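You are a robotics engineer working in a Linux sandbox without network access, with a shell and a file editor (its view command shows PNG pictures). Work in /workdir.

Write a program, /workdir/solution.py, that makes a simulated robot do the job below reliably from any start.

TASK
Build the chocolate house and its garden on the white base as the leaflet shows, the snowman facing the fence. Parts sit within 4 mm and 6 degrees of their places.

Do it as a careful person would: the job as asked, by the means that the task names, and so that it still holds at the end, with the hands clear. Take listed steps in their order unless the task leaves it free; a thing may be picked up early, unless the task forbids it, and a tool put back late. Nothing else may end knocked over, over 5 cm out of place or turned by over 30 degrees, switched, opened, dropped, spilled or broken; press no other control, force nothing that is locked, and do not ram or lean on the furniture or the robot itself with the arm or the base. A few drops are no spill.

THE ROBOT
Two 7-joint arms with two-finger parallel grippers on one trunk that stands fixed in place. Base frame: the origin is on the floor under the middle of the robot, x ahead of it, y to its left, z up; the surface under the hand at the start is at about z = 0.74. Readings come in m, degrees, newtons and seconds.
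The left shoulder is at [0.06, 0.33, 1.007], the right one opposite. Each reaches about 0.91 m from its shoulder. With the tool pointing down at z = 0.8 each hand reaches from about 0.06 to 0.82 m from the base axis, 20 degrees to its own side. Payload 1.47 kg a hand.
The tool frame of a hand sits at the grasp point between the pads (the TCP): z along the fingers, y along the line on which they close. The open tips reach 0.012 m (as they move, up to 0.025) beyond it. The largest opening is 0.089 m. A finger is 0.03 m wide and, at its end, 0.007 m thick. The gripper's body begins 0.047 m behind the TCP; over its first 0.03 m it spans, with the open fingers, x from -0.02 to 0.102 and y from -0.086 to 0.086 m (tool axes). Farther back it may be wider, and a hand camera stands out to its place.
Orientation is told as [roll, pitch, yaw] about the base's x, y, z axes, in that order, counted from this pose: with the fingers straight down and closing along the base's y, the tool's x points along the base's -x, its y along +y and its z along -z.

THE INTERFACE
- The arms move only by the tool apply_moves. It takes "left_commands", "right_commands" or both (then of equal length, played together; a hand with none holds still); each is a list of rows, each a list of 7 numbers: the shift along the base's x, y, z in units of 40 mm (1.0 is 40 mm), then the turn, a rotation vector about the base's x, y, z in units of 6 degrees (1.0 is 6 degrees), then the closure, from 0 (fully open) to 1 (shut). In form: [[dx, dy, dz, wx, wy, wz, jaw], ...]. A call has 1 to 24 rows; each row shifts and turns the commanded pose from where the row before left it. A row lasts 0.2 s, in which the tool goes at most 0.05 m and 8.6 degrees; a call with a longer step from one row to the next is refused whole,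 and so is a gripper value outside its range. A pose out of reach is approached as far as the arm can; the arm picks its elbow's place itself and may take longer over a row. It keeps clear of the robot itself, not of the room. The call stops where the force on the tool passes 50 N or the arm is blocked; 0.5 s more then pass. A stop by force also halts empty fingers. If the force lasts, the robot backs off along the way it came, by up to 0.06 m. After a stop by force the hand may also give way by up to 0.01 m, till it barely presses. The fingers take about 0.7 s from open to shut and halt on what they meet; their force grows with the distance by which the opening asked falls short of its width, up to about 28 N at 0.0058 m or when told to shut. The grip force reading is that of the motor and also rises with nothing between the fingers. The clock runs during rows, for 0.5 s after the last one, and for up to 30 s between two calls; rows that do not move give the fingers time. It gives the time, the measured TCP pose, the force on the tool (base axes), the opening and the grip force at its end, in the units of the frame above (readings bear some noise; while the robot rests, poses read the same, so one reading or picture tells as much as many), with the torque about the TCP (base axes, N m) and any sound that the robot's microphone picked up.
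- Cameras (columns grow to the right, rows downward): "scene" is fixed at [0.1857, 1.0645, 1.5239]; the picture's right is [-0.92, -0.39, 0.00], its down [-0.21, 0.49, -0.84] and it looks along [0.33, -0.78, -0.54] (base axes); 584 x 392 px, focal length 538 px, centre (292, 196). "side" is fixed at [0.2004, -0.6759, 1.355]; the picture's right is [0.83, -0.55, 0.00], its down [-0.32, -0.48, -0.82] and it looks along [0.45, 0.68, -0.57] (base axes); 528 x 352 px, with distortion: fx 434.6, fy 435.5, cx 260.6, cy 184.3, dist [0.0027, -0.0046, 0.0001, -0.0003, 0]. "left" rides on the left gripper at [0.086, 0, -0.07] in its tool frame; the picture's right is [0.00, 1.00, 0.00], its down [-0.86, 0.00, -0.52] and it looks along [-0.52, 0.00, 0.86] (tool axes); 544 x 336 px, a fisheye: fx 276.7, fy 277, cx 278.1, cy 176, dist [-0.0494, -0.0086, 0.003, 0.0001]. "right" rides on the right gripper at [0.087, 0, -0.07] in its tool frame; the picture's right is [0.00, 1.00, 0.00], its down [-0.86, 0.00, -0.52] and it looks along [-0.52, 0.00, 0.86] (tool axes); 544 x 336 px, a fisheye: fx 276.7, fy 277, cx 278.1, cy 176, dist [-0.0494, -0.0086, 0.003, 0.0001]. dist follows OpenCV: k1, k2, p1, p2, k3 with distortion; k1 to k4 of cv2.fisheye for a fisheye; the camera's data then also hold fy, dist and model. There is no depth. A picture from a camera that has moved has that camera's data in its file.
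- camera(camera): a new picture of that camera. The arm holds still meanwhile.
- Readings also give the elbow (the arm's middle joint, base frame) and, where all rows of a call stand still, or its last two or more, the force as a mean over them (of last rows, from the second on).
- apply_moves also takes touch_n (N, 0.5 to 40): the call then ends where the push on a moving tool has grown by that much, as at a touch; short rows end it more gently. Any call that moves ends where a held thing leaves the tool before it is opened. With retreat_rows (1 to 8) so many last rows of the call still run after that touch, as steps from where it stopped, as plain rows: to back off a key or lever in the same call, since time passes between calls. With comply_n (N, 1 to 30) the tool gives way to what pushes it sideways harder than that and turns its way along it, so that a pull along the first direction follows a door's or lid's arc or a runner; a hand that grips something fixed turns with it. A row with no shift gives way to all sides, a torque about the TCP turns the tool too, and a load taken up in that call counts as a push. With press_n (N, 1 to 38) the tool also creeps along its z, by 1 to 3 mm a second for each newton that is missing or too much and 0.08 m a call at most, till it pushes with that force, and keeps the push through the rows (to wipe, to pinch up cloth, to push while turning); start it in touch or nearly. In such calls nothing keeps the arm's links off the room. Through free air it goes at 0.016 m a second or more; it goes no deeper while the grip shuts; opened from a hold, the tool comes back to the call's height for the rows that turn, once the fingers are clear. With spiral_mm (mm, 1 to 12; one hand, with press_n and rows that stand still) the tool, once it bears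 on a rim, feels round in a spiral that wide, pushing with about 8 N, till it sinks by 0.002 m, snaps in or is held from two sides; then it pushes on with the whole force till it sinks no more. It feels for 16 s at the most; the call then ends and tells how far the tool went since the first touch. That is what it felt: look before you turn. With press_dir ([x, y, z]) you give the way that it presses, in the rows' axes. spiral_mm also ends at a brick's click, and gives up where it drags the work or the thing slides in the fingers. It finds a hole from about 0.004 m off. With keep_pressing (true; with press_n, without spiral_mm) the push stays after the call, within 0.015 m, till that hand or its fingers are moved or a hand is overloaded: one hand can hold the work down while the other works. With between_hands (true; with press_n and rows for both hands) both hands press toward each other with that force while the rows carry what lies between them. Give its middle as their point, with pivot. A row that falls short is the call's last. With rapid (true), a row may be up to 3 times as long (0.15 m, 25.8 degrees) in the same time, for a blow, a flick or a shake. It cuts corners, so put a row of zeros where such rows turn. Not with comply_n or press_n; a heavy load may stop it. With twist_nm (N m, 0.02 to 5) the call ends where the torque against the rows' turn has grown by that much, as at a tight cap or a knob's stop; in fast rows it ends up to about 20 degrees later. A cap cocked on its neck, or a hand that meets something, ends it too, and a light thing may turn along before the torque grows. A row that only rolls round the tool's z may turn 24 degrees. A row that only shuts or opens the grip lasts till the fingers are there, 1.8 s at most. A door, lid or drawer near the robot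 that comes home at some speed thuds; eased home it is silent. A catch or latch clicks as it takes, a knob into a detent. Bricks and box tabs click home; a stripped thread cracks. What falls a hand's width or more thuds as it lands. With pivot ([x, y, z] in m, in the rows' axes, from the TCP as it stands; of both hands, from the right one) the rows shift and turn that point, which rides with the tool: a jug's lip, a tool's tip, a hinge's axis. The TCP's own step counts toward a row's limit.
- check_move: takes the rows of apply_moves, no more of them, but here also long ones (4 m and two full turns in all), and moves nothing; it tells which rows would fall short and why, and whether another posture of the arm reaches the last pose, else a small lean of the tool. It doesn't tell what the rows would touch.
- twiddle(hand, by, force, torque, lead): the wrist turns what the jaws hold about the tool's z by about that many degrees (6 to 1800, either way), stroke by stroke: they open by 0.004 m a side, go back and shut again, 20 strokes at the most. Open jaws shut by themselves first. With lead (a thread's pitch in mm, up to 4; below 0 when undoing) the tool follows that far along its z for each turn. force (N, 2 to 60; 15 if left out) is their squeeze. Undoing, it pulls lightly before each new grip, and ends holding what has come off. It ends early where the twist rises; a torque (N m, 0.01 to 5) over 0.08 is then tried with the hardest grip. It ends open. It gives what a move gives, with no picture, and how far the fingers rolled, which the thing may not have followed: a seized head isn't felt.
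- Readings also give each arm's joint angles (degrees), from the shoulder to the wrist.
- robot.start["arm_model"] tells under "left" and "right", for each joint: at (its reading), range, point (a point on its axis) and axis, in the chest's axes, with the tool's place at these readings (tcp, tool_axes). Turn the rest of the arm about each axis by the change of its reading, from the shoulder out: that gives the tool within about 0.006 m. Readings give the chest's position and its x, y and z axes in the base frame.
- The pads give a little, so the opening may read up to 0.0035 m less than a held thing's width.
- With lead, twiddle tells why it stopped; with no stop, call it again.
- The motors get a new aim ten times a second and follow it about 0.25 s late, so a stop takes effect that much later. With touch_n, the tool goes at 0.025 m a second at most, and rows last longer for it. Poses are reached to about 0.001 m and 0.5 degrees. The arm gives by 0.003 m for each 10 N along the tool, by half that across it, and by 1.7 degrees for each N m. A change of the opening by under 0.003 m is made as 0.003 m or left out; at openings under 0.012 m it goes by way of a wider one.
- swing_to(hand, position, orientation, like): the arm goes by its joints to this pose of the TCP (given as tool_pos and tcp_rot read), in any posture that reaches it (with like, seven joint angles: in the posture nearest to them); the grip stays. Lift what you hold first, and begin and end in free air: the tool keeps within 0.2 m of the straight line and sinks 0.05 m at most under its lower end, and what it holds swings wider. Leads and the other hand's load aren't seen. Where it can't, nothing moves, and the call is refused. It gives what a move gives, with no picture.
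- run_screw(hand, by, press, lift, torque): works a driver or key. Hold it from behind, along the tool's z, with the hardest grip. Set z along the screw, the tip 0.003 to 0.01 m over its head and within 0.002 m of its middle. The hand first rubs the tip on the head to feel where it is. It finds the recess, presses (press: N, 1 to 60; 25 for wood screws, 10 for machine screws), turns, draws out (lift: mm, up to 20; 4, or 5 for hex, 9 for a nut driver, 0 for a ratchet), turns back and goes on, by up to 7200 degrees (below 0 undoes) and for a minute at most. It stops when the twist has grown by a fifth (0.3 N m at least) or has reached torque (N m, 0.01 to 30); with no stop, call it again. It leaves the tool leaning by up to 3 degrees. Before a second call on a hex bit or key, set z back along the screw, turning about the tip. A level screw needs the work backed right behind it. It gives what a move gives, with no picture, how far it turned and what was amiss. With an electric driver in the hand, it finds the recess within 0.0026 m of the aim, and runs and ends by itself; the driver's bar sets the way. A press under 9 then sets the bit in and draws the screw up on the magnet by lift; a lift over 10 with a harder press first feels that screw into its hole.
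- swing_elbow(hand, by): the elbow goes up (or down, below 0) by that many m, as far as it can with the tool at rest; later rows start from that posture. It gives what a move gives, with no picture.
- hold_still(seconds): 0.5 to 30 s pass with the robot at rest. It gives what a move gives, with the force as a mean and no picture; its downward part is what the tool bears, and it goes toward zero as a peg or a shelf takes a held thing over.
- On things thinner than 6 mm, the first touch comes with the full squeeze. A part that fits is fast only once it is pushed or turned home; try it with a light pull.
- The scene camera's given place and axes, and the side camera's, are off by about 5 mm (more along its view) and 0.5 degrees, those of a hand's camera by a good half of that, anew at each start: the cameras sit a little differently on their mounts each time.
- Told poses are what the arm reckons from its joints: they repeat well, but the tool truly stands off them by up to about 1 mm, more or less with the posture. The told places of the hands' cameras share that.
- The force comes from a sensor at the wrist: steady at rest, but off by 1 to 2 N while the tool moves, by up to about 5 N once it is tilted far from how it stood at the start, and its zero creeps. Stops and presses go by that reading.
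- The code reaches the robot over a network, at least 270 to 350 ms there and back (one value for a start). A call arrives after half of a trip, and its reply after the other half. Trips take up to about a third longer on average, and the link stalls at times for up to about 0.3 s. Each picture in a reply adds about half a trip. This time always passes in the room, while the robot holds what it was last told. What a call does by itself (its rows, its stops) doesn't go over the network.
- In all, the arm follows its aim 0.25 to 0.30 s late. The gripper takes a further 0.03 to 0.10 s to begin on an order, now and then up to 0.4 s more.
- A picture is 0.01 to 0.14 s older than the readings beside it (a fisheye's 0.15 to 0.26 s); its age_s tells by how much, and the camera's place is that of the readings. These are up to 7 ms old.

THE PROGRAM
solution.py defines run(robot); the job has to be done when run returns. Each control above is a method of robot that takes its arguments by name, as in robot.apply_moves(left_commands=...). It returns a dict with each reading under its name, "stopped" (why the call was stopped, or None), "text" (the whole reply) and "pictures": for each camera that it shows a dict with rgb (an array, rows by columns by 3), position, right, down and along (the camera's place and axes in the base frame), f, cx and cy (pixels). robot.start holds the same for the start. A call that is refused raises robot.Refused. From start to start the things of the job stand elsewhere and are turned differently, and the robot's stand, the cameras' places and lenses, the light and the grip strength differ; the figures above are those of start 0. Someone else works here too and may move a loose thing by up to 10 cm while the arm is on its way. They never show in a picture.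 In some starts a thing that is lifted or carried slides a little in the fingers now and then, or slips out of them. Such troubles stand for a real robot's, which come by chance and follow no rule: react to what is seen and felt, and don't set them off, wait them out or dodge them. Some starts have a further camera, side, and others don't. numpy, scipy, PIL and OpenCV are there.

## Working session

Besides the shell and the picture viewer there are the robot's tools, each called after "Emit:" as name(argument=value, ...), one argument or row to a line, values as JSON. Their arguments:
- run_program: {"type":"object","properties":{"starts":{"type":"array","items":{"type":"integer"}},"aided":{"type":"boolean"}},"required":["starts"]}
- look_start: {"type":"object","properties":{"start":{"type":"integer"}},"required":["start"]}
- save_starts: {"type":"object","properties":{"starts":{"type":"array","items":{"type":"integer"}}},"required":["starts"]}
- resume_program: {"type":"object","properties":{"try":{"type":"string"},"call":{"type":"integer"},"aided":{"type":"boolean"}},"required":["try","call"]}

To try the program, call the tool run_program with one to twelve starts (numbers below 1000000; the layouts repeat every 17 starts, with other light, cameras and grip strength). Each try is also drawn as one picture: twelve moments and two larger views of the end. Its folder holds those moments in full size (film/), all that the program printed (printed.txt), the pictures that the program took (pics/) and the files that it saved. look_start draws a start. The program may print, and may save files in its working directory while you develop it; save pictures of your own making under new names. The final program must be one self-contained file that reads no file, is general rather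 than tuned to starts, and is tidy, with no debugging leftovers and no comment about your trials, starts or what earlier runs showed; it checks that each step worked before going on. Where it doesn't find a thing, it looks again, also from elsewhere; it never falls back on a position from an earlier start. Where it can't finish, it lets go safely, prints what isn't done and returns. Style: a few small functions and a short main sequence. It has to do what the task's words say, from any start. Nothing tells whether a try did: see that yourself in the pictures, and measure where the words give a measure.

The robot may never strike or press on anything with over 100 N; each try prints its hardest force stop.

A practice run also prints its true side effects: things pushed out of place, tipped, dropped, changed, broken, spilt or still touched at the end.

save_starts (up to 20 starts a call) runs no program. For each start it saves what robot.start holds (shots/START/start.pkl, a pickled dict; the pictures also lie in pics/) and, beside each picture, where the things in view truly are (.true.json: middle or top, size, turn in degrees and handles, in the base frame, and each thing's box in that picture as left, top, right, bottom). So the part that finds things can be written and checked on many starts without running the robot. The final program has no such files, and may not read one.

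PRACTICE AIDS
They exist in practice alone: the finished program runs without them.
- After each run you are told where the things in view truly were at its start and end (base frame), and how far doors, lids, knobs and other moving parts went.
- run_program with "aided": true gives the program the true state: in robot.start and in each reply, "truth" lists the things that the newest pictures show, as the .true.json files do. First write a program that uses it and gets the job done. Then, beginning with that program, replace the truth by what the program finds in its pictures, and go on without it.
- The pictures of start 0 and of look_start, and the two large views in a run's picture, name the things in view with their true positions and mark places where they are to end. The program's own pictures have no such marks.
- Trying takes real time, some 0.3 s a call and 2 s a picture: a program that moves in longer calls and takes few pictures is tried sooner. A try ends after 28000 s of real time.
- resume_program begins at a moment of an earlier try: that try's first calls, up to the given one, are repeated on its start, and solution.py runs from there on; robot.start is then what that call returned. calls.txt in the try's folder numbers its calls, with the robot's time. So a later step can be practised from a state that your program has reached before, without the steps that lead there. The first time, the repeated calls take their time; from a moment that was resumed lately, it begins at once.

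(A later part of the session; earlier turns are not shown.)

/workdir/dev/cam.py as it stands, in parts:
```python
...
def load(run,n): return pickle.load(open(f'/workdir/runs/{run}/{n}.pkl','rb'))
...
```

```bash
cd /workdir; cat dev/ba.py; cat dev/ba2.py; cat dev/e7.py
```

```text
import sys; sys.path.insert(0,'/workdir/dev')
from cam import *
names=['gF','gB','sL','sR','door','tL','tR','fL','fR']
rects=np.array([[0,-24,50.3,3.9],[0,69,50.3,3.9],[-46.5,22.5,3.9,40.8],[46.5,22.5,3.9,40.8],[0,-34.5,14.3,3.9],[-100,45,9.4,3.9],[100,45,9.4,3.9],[-80,-74,35.3,3.9],[80,-74,35.3,3.9]])/1000
circs=np.array([[97,-25,6.5],[-26,-74,5.4],[26,-74,5.4]])/1000
def samples():
    S=[]
    for i,r in enumerate(rects):
        for ax in (0,1):
            n=max(2,int(r[2+(1-ax)]*2/0.004))
            for sg in (-1,1):
                h=r[2+(1-ax)]
                for t in np.linspace(-1+0.002/h,1-0.002/h,n): S.append((0,i,ax,sg,t))
    for i,c in enumerate(circs):
        for a in np.arange(16)*np.pi/8: S.append((1,i,0,0,a))
    for ax in (0,1):
        for sg in (-1,1):
            for t in np.linspace(-.95,.95,20): S.append((2,0,ax,sg,t))
    return np.array(S)
S=samples()
def pts(rects,circs,top):
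    P=np.zeros((len(S),3)); N=np.zeros((len(S),3))
    for j,(k,i,ax,sg,t) in enumerate(S):
        i=int(i);ax=int(ax)
        if k==0:
            P[j,:2]=rects[i,:2]; P[j,ax]+=sg*rects[i,2+ax]; P[j,1-ax]+=t*rects[i,3-ax]; N[j,ax]=sg
        elif k==1:
            N[j,:2]=np.cos(t),np.sin(t); P[j,:2]=circs[i,:2]+circs[i,2]*N[j,:2]
        else:
            P[j,ax]=sg*top[ax]; P[j,1-ax]=t*top[1-ax]; N[j,ax]=-sg
    return P,N
def measure(v,P,N,reach):
    g=v.rgb.astype(np.float32).mean(2)
    uv=v.proj(P); T=np.cross(N,[0,0,1]); t=v.proj(P+T*1e-4)-uv; t/=np.linalg.norm(t,axis=1,keepdims=True)
    n=np.stack([t[:,1],-t[:,0]],1); n*=np.sign(((v.proj(P+N*1e-4)-uv)*n).sum(1))[:,None]
    s=np.arange(-reach-1.5,reach+1.51,0.25)
    q=uv[:,None]+s[None,:,None]*n[:,None]
    pr=sum(ndi.map_coordinates(g,[q[...,1]+o*t[:,None,1],q[...,0]+o*t[:,None,0]],order=3,cval=np.nan) for o in (-1,0,1))/3
    d=ndi.gaussian_filter1d(np.nan_to_num(pr),2,axis=1,order=1)*4
    k=d[:,6:-6].argmax(1)+6; j=np.arange(len(P))
    a,b,c=d[j,k-1],d[j,k],d[j,k+1]
    off=s[k]+0.25*np.clip(0.5*(a-c)/(a-2*b+c-1e-9),-1,1)
    ok=(b>8)&np.isfinite(pr).all(1)&(k>6)&(k<len(s)-7)&(pr[:,-1]>90)
    return uv+off[:,None]*n,n,ok
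def pose(b):
    return Rot.from_euler('z',b[3]).as_matrix(),b[:3]
if __name__=='__main__':
    vs=[View(load('003_start0',n)['pic']) for n in ['b0','b1','b2','b3','b6','b7','b8','b9','b10','b11','k2','k3','k4','k5']]
    top=np.array([.13,.09])
    x=np.r_[np.zeros(6),0.586,0.114,0.756,np.radians(-95)]
    P,N=pts(rects,circs,top)
    for reach in (7,5,3,2):
        R,t=pose(x[6:]); M=[]
        for v in vs: v.set(x[:6]); M.append(measure(v,P@R.T+t,N@R.T,reach))
        def f(x):
            R,t=pose(x[6:]); out=[]
            for v,(m,n,ok) in zip(vs,M):
                v.set(x[:6]); out.append((((v.proj(P@R.T+t)-m)*n).sum(1))[ok])
            return np.concatenate(out)
        r=least_squares(f,x,loss='cauchy',f_scale=max(.4,reach/5),x_scale=1e-3); x=r.x
        print(reach,np.round(x[:3]*1e3,2),np.round(np.degrees(x[3:6]),2),np.round(x[6:9],4),np.degrees(x[9]).round(2),np.median(abs(r.fun)),len(r.fun))
    # free pattern, per-view offsets
    nv=len(vs); y=np.r_[x,rects.ravel(),circs.ravel(),top,np.zeros(6*nv),0,0]
    for reach in (2,1.5):
        def un(y): return y[10:46].reshape(-1,4),y[46:55].reshape(-1,3),y[55:57],y[57:-2].reshape(-1,6)
        cc0=[v.cc.copy() for v in vs] if reach==2 else cc0
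        re,ci,tp,pv=un(y); P,N=pts(re,ci,tp); R,t=pose(y[6:10]); M=[]
        for v,p,c in zip(vs,pv,cc0): v.cc=c+y[-2:]*1000; v.set(y[:6]+p); M.append(measure(v,P@R.T+t,N@R.T,reach))
        def f(y):
            re,ci,tp,pv=un(y); P,N=pts(re,ci,tp); R,t=pose(y[6:10]); out=[]
            for v,p,c,(m,n,ok) in zip(vs,pv,cc0,M):
                v.cc=c+y[-2:]*1000;v.set(y[:6]+p); out.append((((v.proj(P@R.T+t)-m)*n).sum(1))[ok])
            out.append((pv/[5e-4,5e-4,5e-4,1e-3,1e-3,1e-3]).ravel()*0.4)
            out.append(np.array([re[:,0].sum()+ci[1:,0].sum(), re[7,1]+re[8,1]+.148, re[7,1]-re[8,1]])*1e5)
            return np.concatenate(out)
        r=least_squares(f,y,loss='soft_l1',f_scale=.2,x_scale=1e-3,max_nfev=12); y=r.x
        re,ci,tp,pv=un(y)
        print(np.round(y[:3]*1e3,2),np.round(np.degrees(y[3:6]),2),np.round(y[6:9],4),np.degrees(y[9]).round(2),np.median(abs(r.fun)),'cc',y[-2:]*1000)
    for n,q in zip(names,re): print(n,np.round(q*1000*[1,1,2,2],2))
    print(np.round(ci*1000*[1,1,2],2),tp*2000); print(np.round(pv*1000,2))
import sys; sys.path.insert(0,'/workdir/dev')
from ba import *
rects=np.array([[0,-24.5,50.33,3.83],[0,68.5,50.33,3.83],[-46.5,22,3.83,40.83],[46.5,22,3.83,40.83],[0,-34.5,14.33,3.83],[-101,45,9.33,3.83],[101,45,9.33,3.83],[-80,-74,35.33,3.83],[80,-74,35.33,3.83]])/1000
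circs=np.array([[97,-25,6.33],[-26,-74,5.33],[26,-74,5.33]])/1000
P,N=pts(rects,circs,np.array([.13,.09]))
def calib(vs,b,free=False):
    x=np.r_[np.zeros(6),b]
    for reach in (7,5,3,2):
        R,t=pose(x[6:]); M=[]
        for v in vs: v.set(x[:6]); M.append(measure(v,P@R.T+t,N@R.T,reach))
        def f(x):
            R,t=pose(x[6:]); out=[]
            for v,(m,n,ok) in zip(vs,M):
                v.set(x[:6]); out.append((((v.proj(P@R.T+t)-m)*n).sum(1))[ok])
            out.append((x[6:]-b)*(1 if free else 1e5))
            return np.concatenate(out)
        r=least_squares(f,x,loss='cauchy',f_scale=max(.4,reach/5),x_scale=1e-3); x=r.x
    print(np.round(x[:3]*1e3,2),np.round(np.degrees(x[3:6]),2),np.round(x[6:9],4),np.degrees(x[9]).round(2),np.median(abs(r.fun)),len(r.fun))
    return x
if __name__=='__main__':
    b=np.r_[0.585,0.1137,0.7566,np.radians(-95.4)]
    vs=[View(load('003_start0',n)['pic']) for n in ['t0','t1','t2','t3','t4','t5','f0','f1']]
    calib(vs,b); calib(vs,b,True)
def extra(r):
    return [l for l in r['text'].split('\n') if not l.startswith(('left_','right_','chest','time_s','left joints','right joints'))]
def run(robot):
    L = Hand(robot,'left'); Rr = Hand(robot,'right')
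    L.log=Rr.log=lambda *a:None
    L.go([0.40,0.3,1.0],rot(0,0,0))
    J=lambda w:1-w/88.9
    for name,xy,z,yaw,pitch,w0,ws in (('wafer',[0.532,-0.147],0.7825,-90,0,22,(11,10.5,10,9.5,9,8.5,8,7,6)),('head',[0.5115,-0.3298],0.798,-110,0,26,(13,12,11,10,9,8))):
        R=rot(0,pitch,yaw)
        Rr.go(xy+[0.90],R,jaw=J(w0)); Rr.go(xy+[z+0.04],R)
        Rr.go(xy+[z],R,step=0.01,touch_n=5)
        for w in ws:
            r0=Rr.grip(J(w)); r=Rr.hold()
            print('ask',name,w,r0['right_gripper_width'],r0['right_grip_force'],r['right_gripper_width'],r['right_grip_force'],extra(r0),extra(r))
            Rr.snap(f'{name}_{w}')
            Rr.grip(J(w0))
        Rr.go(xy+[0.90],R)
    Rr.go([0.35,-0.3,1.0],rot())
    xy=[0.461,0.346]; z=0.812; R=rot(0,0,89)
    L.go(xy+[0.95],R,jaw=0.76); L.go(xy+[0.85],R); L.go(xy+[z],R,step=0.01,touch_n=5); L.grip(1.0); L.go(xy+[z+0.02],R,step=0.004); L.go(xy+[0.9],R)
    a=np.radians(-95.4); ex=np.array([np.cos(a),np.sin(a),0]); ey=np.array([-np.sin(a),np.cos(a),0]); o=np.array([0.585,0.1137,0])
    c=o-0.0465*ex+0.022*ey; R=rot(0,0,-5.4)
    L.go(c+[0,0,0.9],R)
    def tryit(dx,dy):
        p=c+ex*dy*1e-3+ey*dx*1e-3
        L.go(p+[0,0,0.826],R); r0=L.hold(); d0=np.array(r0['left_tool_pos'])-c
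        r=L.go(p+[0,0,0.810],R,step=0.002,touch_n=6); d=np.array(r['left_tool_pos'])-c
        print('off',dx,dy,'pre along %.1f across %.1f'%(d0@ey*1e3,d0@ex*1e3),'post %.1f %.1f z %.1f'%(d@ey*1e3,d@ex*1e3,d[2]*1e3),r['left_tcp_rot'],r['left_wrist_force'],r['left_torque'])
        L.go(p+[0,0,0.826],R,step=0.005)
    for dy in np.arange(-2.4,2.5,0.4): tryit(0,round(dy,1))
    for dx in np.arange(-2.4,2.5,0.4): tryit(round(dx,1),0)
    L.hold(); L.snap('hover')
```

```bash
cd /workdir; cat runs/008_start0/printed.txt | cut -c1-220 | sed -n 16,60p; python3 - <<'E'
import pickle
st=pickle.load(open('shots/0/start.pkl','rb'))
print(st.keys()); print(st['text'][:3000]); print(st['arm_model'])
E
```

```text
off 0 -2.4 pre along 1.3 across -1.2 post 1.1 -0.6 z 821.1 [0.1, 0.1, -5.1] [-0.5, -0.4, 0.0] [0.0, -0.02, -0.03]
off 0 -2.0 pre along 1.2 across -1.4 post 0.9 -0.5 z 820.9 [0.2, 0.1, -5.1] [-0.9, -0.3, 0.1] [0.03, -0.02, -0.01]
off 0 -1.6 pre along 1.2 across -0.8 post 0.8 -0.6 z 821.0 [0.1, 0.1, -5.1] [-0.7, -0.3, 0.0] [-0.01, 0.0, -0.01]
off 0 -1.2 pre along 1.4 across 0.2 post 0.9 0.1 z 821.0 [0.2, 0.1, -5.1] [-1.1, 0.1, -0.2] [0.03, -0.02, 0.01]
off 0 -0.8 pre along 1.3 across 0.1 post 0.7 -0.0 z 820.7 [0.2, 0.2, -5.1] [-1.4, 0.0, 0.0] [0.06, -0.04, 0.0]
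off 0 -0.4 pre along 1.3 across 0.2 post 1.1 0.0 z 820.7 [0.2, 0.1, -5.1] [-0.3, -0.2, -0.3] [0.03, -0.04, -0.01]
off 0 -0.0 pre along 1.8 across 0.5 post 1.3 0.6 z 811.6 [0.3, 0.1, -5.1] [-1.9, 1.0, 2.4] [0.09, 0.02, -0.02]
off 0 0.4 pre along 1.1 across 1.2 post 1.0 0.8 z 819.8 [0.2, 0.1, -5.1] [-0.3, -0.1, -0.5] [0.09, -0.03, -0.02]
off 0 0.8 pre along 1.8 across 1.9 post 2.0 1.9 z 821.6 [0.2, 0.1, -5.1] [-0.1, -0.1, 0.9] [0.04, 0.01, -0.01]
off 0 1.2 pre along 1.1 across 2.1 post 1.9 2.4 z 821.5 [0.2, 0.0, -5.1] [-0.2, -0.4, 1.0] [0.07, -0.02, -0.01]
off 0 1.6 pre along 1.6 across 2.1 post 2.1 2.3 z 821.4 [0.2, 0.0, -5.1] [-0.3, -0.2, 0.9] [0.05, -0.03, 0.0]
off 0 2.0 pre along 1.3 across 2.7 post 1.7 3.0 z 821.4 [0.2, 0.0, -5.1] [-0.1, -0.1, 0.9] [0.02, -0.03, 0.0]
off 0 2.4 pre along 1.6 across 2.9 post 2.3 3.6 z 821.5 [0.2, 0.0, -5.1] [-0.2, -0.1, 0.5] [0.03, -0.05, 0.0]
off -2.4 0 pre along -0.9 across 1.1 post 0.4 0.6 z 811.6 [0.3, 0.0, -5.1] [1.7, 0.7, 3.2] [0.1, -0.02, -0.04]
off -2.0 0 pre along -3.8 across 0.4 post -2.5 -0.1 z 811.6 [-0.4, 0.0, -5.5] [0.8, 0.4, 1.0] [0.06, -0.09, 0.04]
off -1.6 0 pre along -3.3 across 0.1 post -2.7 -0.2 z 811.6 [-0.4, 0.1, -5.5] [-1.7, 0.1, 3.6] [0.09, -0.02, 0.01]
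off -1.2 0 pre along -2.7 across -0.2 post -2.1 -0.1 z 820.2 [-0.4, 0.1, -5.5] [-0.3, 0.0, -0.4] [0.07, -0.06, 0.01]
off -0.8 0 pre along -2.5 across 0.2 post -2.1 0.0 z 820.3 [-0.4, 0.1, -5.5] [-0.2, -0.2, -0.6] [0.07, -0.03, 0.01]
off -0.4 0 pre along -2.4 across -0.1 post -1.9 -0.2 z 820.4 [-0.5, 0.1, -5.5] [-0.4, -0.3, 0.1] [0.07, -0.02, 0.0]
off -0.0 0 pre along -1.0 across 0.0 post -0.1 0.1 z 821.4 [-0.5, -0.2, -5.5] [-0.1, -0.3, 0.3] [0.05, -0.06, 0.0]
off 0.4 0 pre along -0.4 across -0.2 post 0.6 0.4 z 821.5 [-0.4, -0.2, -5.5] [-0.3, 0.0, 1.4] [0.05, -0.05, 0.01]
off 0.8 0 pre along -0.3 across -0.5 post 0.3 0.3 z 821.1 [-0.5, -0.5, -5.5] [-0.3, -0.4, 1.1] [0.08, -0.02, 0.01]
off 1.2 0 pre along -0.4 across -0.4 post 0.2 -0.2 z 821.1 [-0.3, -0.3, -5.5] [-0.1, -0.3, 1.0] [0.06, -0.06, 0.0]
off 1.6 0 pre along -0.0 across -0.3 post 1.0 0.1 z 821.1 [-0.2, -0.3, -5.4] [0.0, -0.2, 1.3] [0.12, -0.14, 0.01]
off 2.0 0 pre along 0.5 across 0.1 post 1.4 0.1 z 821.0 [-0.3, -0.4, -5.5] [0.1, -0.5, 1.3] [0.05, -0.16, 0.0]
off 2.4 0 pre along 0.8 across -0.2 post 1.5 -0.1 z 821.0 [-0.3, -0.6, -5.5] [-0.2, -0.4, 1.0] [0.06, -0.12, 0.0]
dict_keys(['stopped', 'text', 'time_s', 'left_tool_pos', 'left_tcp_rot', 'left_wrist_force', 'left_torque', 'left_gripper_width', 'left_grip_force', 'left_joint angles', 'left_elbow', 'right_tool_pos', 'right_tcp_rot', 'right_wrist_force', 'right_torque', 'right_gripper_width', 'right_grip_force', 'right_joint angles', 'right_elbow', 'chest position', 'chest axes', 'pictures', 'arm_model'])
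time_s: 0.0
left_tool_pos: [0.4352, 0.1571, 1.0269]
left_tcp_rot: [0.0, 0.0, 0.0]
left_wrist_force: [0.0, 0.0, 0.0]
left_torque: [0.0, 0.0, 0.0]
left_gripper_width: 0.0889
left_grip_force: 0.0
left_joint angles: [39.8, -12.9, -13.6, 120.3, -3.2, 72.4, -152.5]
left_elbow: [0.0559, 0.35, 1.304]
right_tool_pos: [0.4116, -0.2129, 1.0525]
right_tcp_rot: [0.0, -0.1, 0.0]
right_wrist_force: [0.0, 0.0, 0.0]
right_torque: [0.0, 0.0, 0.0]
right_gripper_width: 0.0889
right_grip_force: 0.0
right_joint angles: [79.0, -34.3, -46.2, 122.7, -24.2, 83.1, -138.6]
right_elbow: [0.072, -0.47, 1.2691]
chest position: [0.0, 0.0, 1.0071]
chest axes: [[1.0, 0.0004, 0.0], [-0.0004, 1.0, 0.0], [0.0, 0.0, 1.0]]
{'left': {'at': [39.79, -12.93, -13.61, 120.29, -3.19, 72.35, -152.51], 'range': [[-175.0, 175.0], [-116.0, 118.0], [-175.0, 175.0], [-3.0, 181.0], [-175.0, 175.0], [-95.0, 178.0], [-175.0, 175.0]], 'point': [[0.06, 0.33, 0.0], [0.06, 0.33, 0.0], [0.0096, 0.372, 0.2856], [0.0557, 0.3496, 0.297], [0.3681, 0.192, 0.2667], [0.3681, 0.192, 0.2667], [0.4354, 0.157, 0.1697]], 'axis': [[0.0, 0.0, -1.0], [0.64, 0.7684, 0.0], [0.172, -0.1432, -0.9746], [0.4459, 0.8935, -0.0526], [-0.8453, 0.4397, 0.3037], [0.4616, 0.8871, 0.0003], [0.0004, -0.0006, 1.0]], 'slides': [False, False, False, False, False, False, False], 'tcp': [0.4354, 0.1571, 0.0199], 'tool_axes': [[-1.0, -0.0001, 0.0004], [-0.0001, 1.0, 0.0006], [-0.0004, 0.0006, -1.0]]}, 'right': {'at': [79.05, -34.33, -46.17, 122.73, -24.2, 83.14, -138.6], 'range': [[-175.0, 175.0], [-116.0, 118.0], [-175.0, 175.0], [-3.0, 181.0], [-175.0, 175.0], [-95.0, 178.0], [-175.0, 175.0]], 'point': [[0.06, -0.33, 0.0], [0.06, -0.33, 0.0], [0.0286, -0.4922, 0.242], [0.0715, -0.4699, 0.2625], [0.354, -0.2634, 0.2922], [0.354, -0.2634, 0.2922], [0.4111, -0.2131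, 0.1953]], 'axis': [[0.0, 0.0, 1.0], [-0.9818, 0.19, 0.0], [-0.1071, -0.5536, 0.8258], [-0.5667, 0.7165, 0.4068], [0.7451, 0.6564, -0.1181], [-0.661, 0.7503, -0.0003], [0.0012, 0.0007, -1.0]], 'slides': [False, False, False, False, False, False, False], 'tcp': [0.4113, -0.213, 0.0455], 'tool_axes': [[-1.0, 0.0003, -0.0012], [0.0003, 1.0, 0.0007], [0.0012, 0.0007, -1.0]]}}
```

View /workdir/start0/pics/000_scene.png

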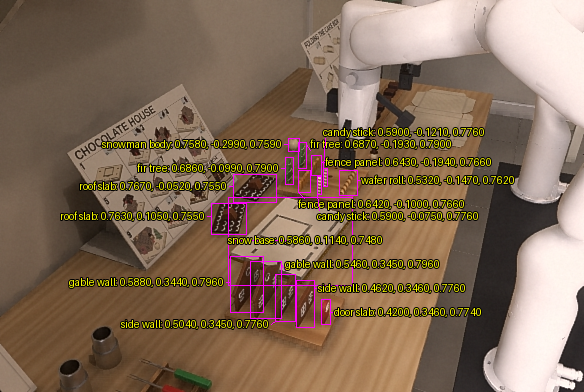

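```bash
cd /workdir; ls shots/0 shots/0/pics v; cat shots/0/pics/*scene.true.json | head -c 3000
```

```text
shots/0:
pics
start.pkl

shots/0/pics:
000_left.json
000_left.png
000_left.true.json
000_right.json
000_right.png
000_right.true.json
000_scene.json
000_scene.png
000_scene.true.json
000_side.json
000_side.png
000_side.true.json

v:
leaf0.png
leaf1.png
leaf2.png
leaf3.png
leaf4.png
m1.png
m2.png
m_a.png
m_b.png
s0_left.png
s0_right.png
s0_scene.png
s0_side.png
{"time_s": 0.0, "things": [{"name": "snow base", "centre": [0.586, 0.114, 0.748], "size": [0.272, 0.192, 0.016], "yaw": -95.0, "tilt": 0, "foot_top_z": [0.74, 0.756], "box": [228, 197, 352, 285]}, {"name": "gable wall", "centre": [0.588, 0.344, 0.796], "size": [0.131, 0.007, 0.1], "yaw": -91.0, "tilt": 0, "foot_top_z": [0.746, 0.846], "box": [230, 256, 263, 312]}, {"name": "gable wall", "centre": [0.546, 0.345, 0.796], "size": [0.131, 0.007, 0.1], "yaw": -91.0, "tilt": 0, "foot_top_z": [0.746, 0.846], "box": [250, 261, 281, 318]}, {"name": "side wall", "centre": [0.504, 0.345, 0.776], "size": [0.081, 0.007, 0.061], "yaw": -91.0, "tilt": 0, "foot_top_z": [0.746, 0.807], "box": [275, 274, 295, 321]}, {"name": "side wall", "centre": [0.462, 0.346, 0.776], "size": [0.081, 0.007, 0.061], "yaw": -91.0, "tilt": 0, "foot_top_z": [0.746, 0.807], "box": [296, 280, 314, 327]}, {"name": "door slab", "centre": [0.42, 0.346, 0.774], "size": [0.028, 0.007, 0.056], "yaw": -91.0, "tilt": 0, "foot_top_z": [0.746, 0.802], "box": [321, 299, 330, 324]}, {"name": "fir tree", "centre": [0.686, -0.099, 0.79], "size": [0.05, 0.007, 0.088], "yaw": -90.0, "tilt": 0, "foot_top_z": [0.746, 0.834], "box": [285, 157, 293, 184]}, {"name": "fir tree", "centre": [0.687, -0.193, 0.79], "size": [0.05, 0.007, 0.088], "yaw": -90.0, "tilt": 0, "foot_top_z":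 [0.746, 0.834], "box": [298, 142, 306, 168]}, {"name": "fence panel", "centre": [0.642, -0.1, 0.766], "size": [0.07, 0.007, 0.04], "yaw": -90.0, "tilt": 0, "foot_top_z": [0.746, 0.786], "box": [298, 170, 310, 192]}, {"name": "fence panel", "centre": [0.643, -0.194, 0.766], "size": [0.07, 0.007, 0.04], "yaw": -90.0, "tilt": 0, "foot_top_z": [0.746, 0.786], "box": [311, 155, 321, 175]}, {"name": "roof slab", "centre": [0.767, -0.052, 0.755], "size": [0.069, 0.122, 0.031], "yaw": 180.0, "tilt": 0, "foot_top_z": [0.74, 0.771], "box": [233, 174, 276, 202]}, {"name": "candy stick", "centre": [0.59, -0.075, 0.776], "size": [0.01, 0.01, 0.06], "yaw": -90.0, "tilt": 0, "foot_top_z": [0.746, 0.806], "box": [317, 176, 321, 194]}, {"name": "roof slab", "centre": [0.763, 0.105, 0.755], "size": [0.069, 0.122, 0.031], "yaw": -161.0, "tilt": 0, "foot_top_z": [0.74, 0.771], "box": [211, 203, 246, 234]}, {"name": "candy stick", "centre": [0.59, -0.121, 0.776], "size": [0.01, 0.01, 0.06], "yaw": -90.0, "tilt": 0, "foot_top_z": [0.746, 0.806], "box": [323, 168, 327, 186]}, {"name": "wafer roll", "centre": [0.532, -0.147, 0.762], "size": [0.013, 0.013, 0.12], "yaw": 0.0, "tilt": 90, "foot_top_z": [0.756, 0.769], "box": [339, 170, 357, 195]}, {"name": "snowman body", "centre": [0.758, -0.299, 0.759], "size": [0.035, 0.035, 0.039], "yaw": 118.0, "tilt": 0, "foot_top_z": [0.74, 0.779], "box": [288, 138, 299, 151]}]}
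```

View /workdir/v/leaf0.png

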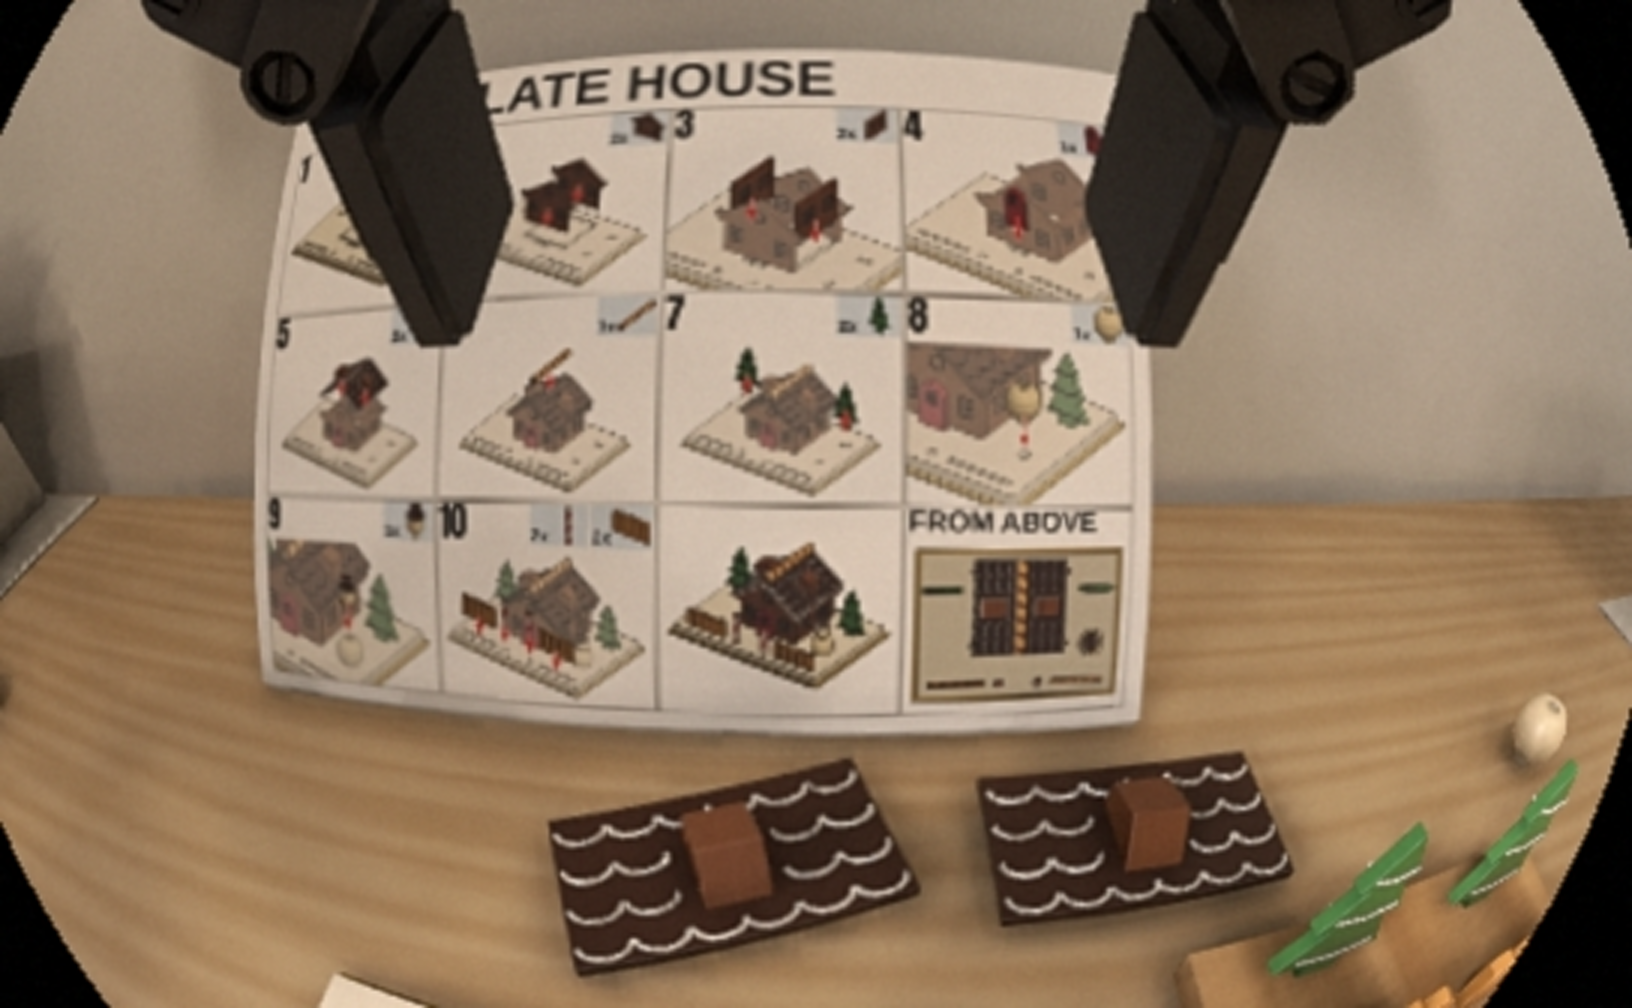

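```bash
cd /workdir; cat dev/show.py; ls runs/003_start0 runs/005_start0 runs/006_start0; python3 dev/show.py 003_start0 b0,k0,k2,t0,t2,h0,s0,f0 2 1.3 v/m1.png
```

```text
import cv2,pickle,sys,numpy as np
def load(run,n): return pickle.load(open(f'/workdir/runs/{run}/{n}.pkl','rb'))
def mont(run,names,cols=2,scale=1.5,out='v/m.png',flip=True):
    ims=[]
    for n in names:
        im=load(run,n)['pic']['rgb'][:,:,::-1]
        if flip: im=im[::-1,::-1]
        im=cv2.resize(im,None,fx=scale,fy=scale,interpolation=cv2.INTER_CUBIC)
        cv2.putText(im,n,(5,25),0,0.8,(0,255,255),2); ims.append(im)
    while len(ims)%cols: ims.append(ims[0]*0)
    cv2.imwrite('/workdir/'+out,np.vstack([np.hstack(ims[i:i+cols]) for i in range(0,len(ims),cols)]))
if __name__=='__main__':
    mont(sys.argv[1],sys.argv[2].split(','),int(sys.argv[3]),float(sys.argv[4]),sys.argv[5] if len(sys.argv)>5 else 'v/m.png')
runs/003_start0:
b0.pkl
b1.pkl
b10.pkl
b11.pkl
b2.pkl
b3.pkl
b4.pkl
b5.pkl
b6.pkl
b7.pkl
b8.pkl
b9.pkl
calls.txt
f0.pkl
f1.pkl
film
film.png
h0.pkl
h1.pkl
h2.pkl
h3.pkl
k0.pkl
k1.pkl
k2.pkl
k3.pkl
k4.pkl
k5.pkl
pics
printed.txt
s0.pkl
s1.pkl
solution.py
t0.pkl
t1.pkl
t2.pkl
t3.pkl
t4.pkl
t5.pkl
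t6.pkl

runs/005_start0:
calls.txt
door_A.pkl
door_B.pkl
door_at.pkl
door_held.pkl
door_held2.pkl
door_pre.pkl
film
film.png
gable_A.pkl
gable_B.pkl
gable_at.pkl
gable_held.pkl
gable_held2.pkl
gable_pre.pkl
pics
printed.txt
side_A.pkl
side_B.pkl
side_at.pkl
side_held.pkl
side_held2.pkl
side_pre.pkl
solution.py

runs/006_start0:
body_A.pkl
body_B.pkl
body_at.pkl
body_held.pkl
body_pre.pkl
calls.txt
fence_A.pkl
fence_B.pkl
fence_at.pkl
fence_held.pkl
fence_pre.pkl
film
film.png
head_A.pkl
head_B.pkl
head_at.pkl
head_held.pkl
head_pre.pkl
pics
printed.txt
roof_A.pkl
roof_B.pkl
roof_at.pkl
roof_held.pkl
roof_pre.pkl
solution.py
stick_A.pkl
stick_B.pkl
stick_at.pkl
stick_held.pkl
stick_pre.pkl
tree_A.pkl
tree_B.pkl
tree_at.pkl
tree_held.pkl
tree_pre.pkl
wafer_A.pkl
wafer_B.pkl
wafer_at.pkl
wafer_held.pkl
wafer_pre.pkl
```

View /workdir/v/m1.png

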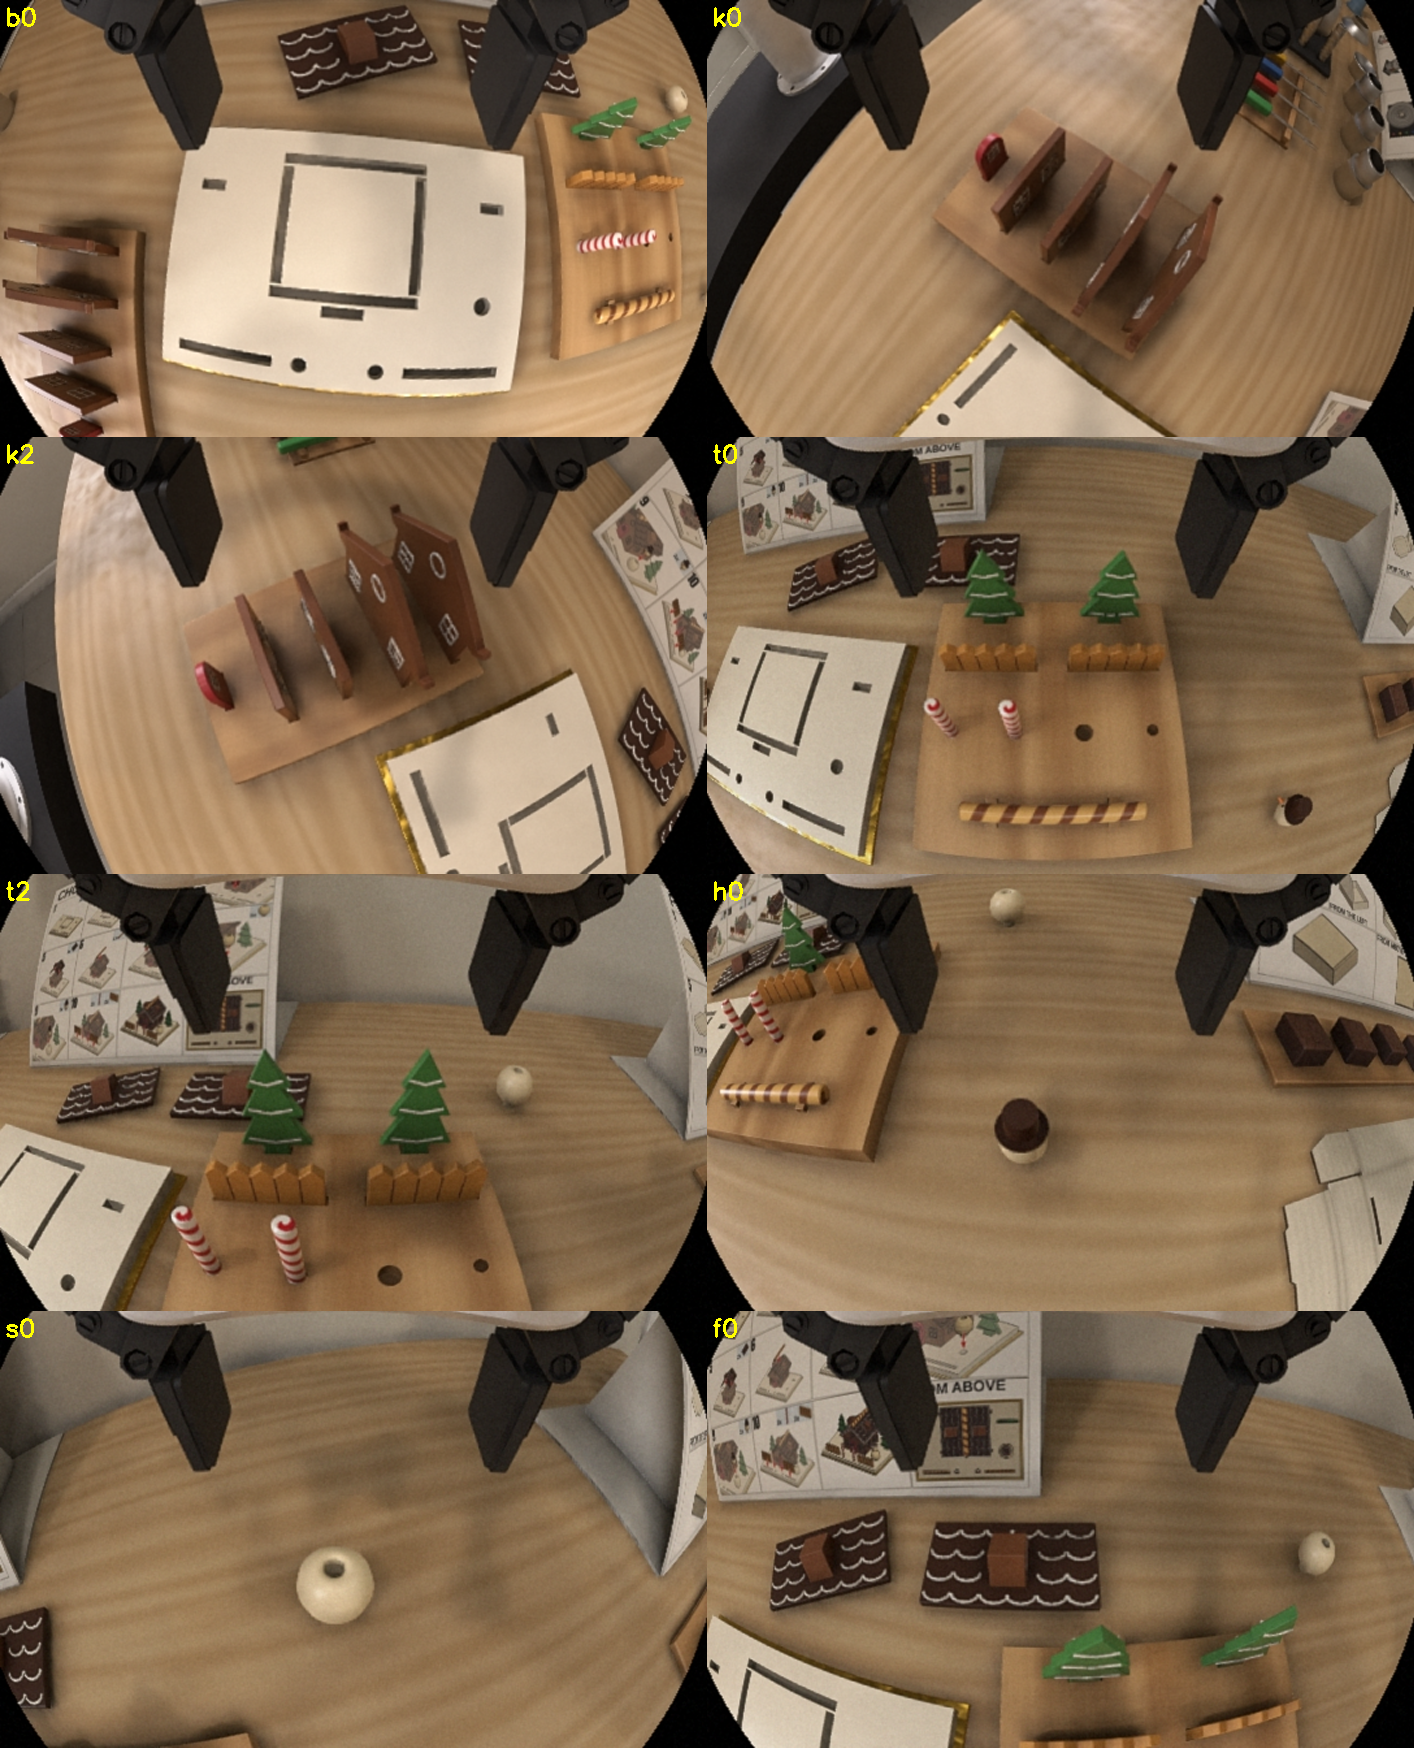

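```bash
cd /workdir; cat > dev/lay.py <<'E'
import json,glob,numpy as np
def things(s):
    T={}
    for f in glob.glob(f'/workdir/shots/{s}/pics/*.true.json'):
        for t in json.load(open(f))['things']:
            T[(t['name'],tuple(t['centre']))]=t
    return list(T.values())
if __name__=='__main__':
    for s in range(17):
        T=things(s); g=lambda n:[t for t in T if t['name']==n]
        f=lambda t:'(%d,%d,%d)'%(t['centre'][0]*1e3,t['centre'][1]*1e3,t['yaw'])
        print(s,'B',f(g('snow base')[0]),'D',*map(f,g('door slab')),'G',*map(f,g('gable wall')),'T',*map(f,g('fir tree')),'W',*map(f,g('wafer roll')),'R',*map(f,g('roof slab')),'S',*map(f,g('snowman body')), 'side' if glob.glob(f'/workdir/shots/{s}/pics/*side*') else '')
E
python3 dev/lay.py
```

```text
0 B (586,114,-95) D (420,346,-91) G (588,344,-91) (546,345,-91) T (686,-99,-90) (687,-193,-90) W (532,-147,0) R (767,-52,180) (763,105,-161) S (758,-299,118) side
1 B (431,86,-7) D (481,386,-116) G (632,312,-116) (594,331,-116) T (645,-156,-91) (643,-250,-91) W (490,-201,-1) R (717,-10,179) (655,135,165) S (401,-113,115) side
2 B (561,106,-90) D (400,401,-100) G (565,372,-100) (524,379,-100) T (567,-99,-91) (564,-193,-91) W (411,-142,-1) R (716,26,179) (361,140,-3) S (686,-138,-59) side
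3 B (443,152,-7) D (585,354,-90) G (753,353,-90) (711,353,-90) T (645,-114,-107) (617,-203,-107) W (483,-112,-17) R (744,41,178) (710,197,-167) S (492,-290,-4) side
4 B (541,9,154) D (596,249,-83) G (763,268,-83) (721,263,-83) T (615,-211,-89) (616,-305,-89) W (461,-261,1) R (767,-54,-174) (759,94,-176) S (662,-442,44) side
5 B (400,122,4) D (512,364,-80) G (677,394,-80) (636,386,-80) T (649,-118,-90) (649,-212,-90) W (495,-165,0) R (660,15,-173) (696,207,-170) S (387,-48,117) side
6 B (496,-1,28) D (409,266,-84) G (576,283,-84) (535,279,-84) T (639,-224,-91) (637,-318,-91) W (484,-268,-1) R (730,-72,-179) (721,80,-172) S (581,-423,-38) side
7 B (455,27,12) D (395,239,-53) G (529,340,-53) (495,315,-53) T (649,-168,-90) (649,-262,-90) W (495,-215,0) R (714,-5,176) (697,173,-163) S (410,-141,-56) side
8 B (498,77,6) D (410,311,-100) G (575,283,-100) (534,290,-100) T (705,-156,-92) (703,-250,-92) W (550,-199,-2) R (717,-17,-180) (717,136,177) S (561,-353,1) side
9 B (445,-16,-161) D (475,271,-88) G (643,276,-88) (601,275,-88) T (649,-218,-90) (649,-312,-90) W (495,-265,0) R (683,-55,-158) (694,98,171) S (538,-439,-147) side
10 B (416,94,-155) D (372,342,-96) G (539,326,-96) (498,330,-96) T (649,-118,-90) (649,-212,-90) W (495,-165,0) R (669,30,-180) (660,294,36) S (372,-219,-86) side
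11 B (608,12,-85) D (480,271,-98) G (646,248,-98) (605,254,-98) T (648,-220,-76) (670,-311,-76) W (509,-303,14) R (770,-75,-180) (769,87,-179) S (744,-332,173) side
12 B (441,39,-13) D (555,305,-109) G (714,252,-109) (674,265,-109) T (524,-176,-82) (538,-269,-82) W (378,-244,8) R (684,-155,168) (661,88,-179) S (599,-345,74) side
13 B (592,94,-90) D (469,322,-79) G (634,355,-79) (592,347,-79) T (706,-126,-88) (709,-220,-88) W (553,-177,2) R (768,13,-174) (767,270,169) S (432,-1,173) side
14 B (579,43,-90) D (463,291,-94) G (630,278,-94) (588,281,-94) T (657,-203,-94) (651,-297,-94) W (500,-240,-4) R (754,-95,-166) (764,192,1) S (407,78,36) side
15 B (421,147,-169) D (444,394,-96) G (611,377,-96) (569,381,-96) T (699,-107,-74) (724,-197,-74) W (563,-194,16) R (700,40,-172) (652,204,-146) S (347,-188,-71) side
16 B (446,53,-177) D (425,323,-98) G (592,300,-98) (550,305,-98) T (678,-207,-94) (672,-300,-94) W (521,-244,-4) R (673,-15,-156) (689,196,-166) S (340,-112,43) side
```

```bash
cd /workdir; python3 - <<'E'
import pickle,cv2,numpy as np
ims=[]
for s in range(17):
    st=pickle.load(open(f'shots/{s}/start.pkl','rb'))
    a=np.hstack([st['pictures'][k]['rgb'][::-1,::-1,::-1] for k in ('left','right')])
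    a=np.ascontiguousarray(cv2.resize(a,None,fx=.55,fy=.55,interpolation=cv2.INTER_AREA)); cv2.putText(a,str(s),(3,18),0,.6,(0,255,255),2); ims.append(a)
ims.append(ims[0]*0)
cv2.imwrite('v/m1.png',np.vstack([np.hstack(ims[i:i+3]) for i in range(0,18,3)]))
E
ls runs/006_start0/pics | head -5; python3 dev/show.py 006_start0 tree_A,tree_B,body_A,roof_B 2 1.4 v/m2.png
```

```text
000_left.json
000_left.png
000_right.json
000_right.png
000_scene.json
```

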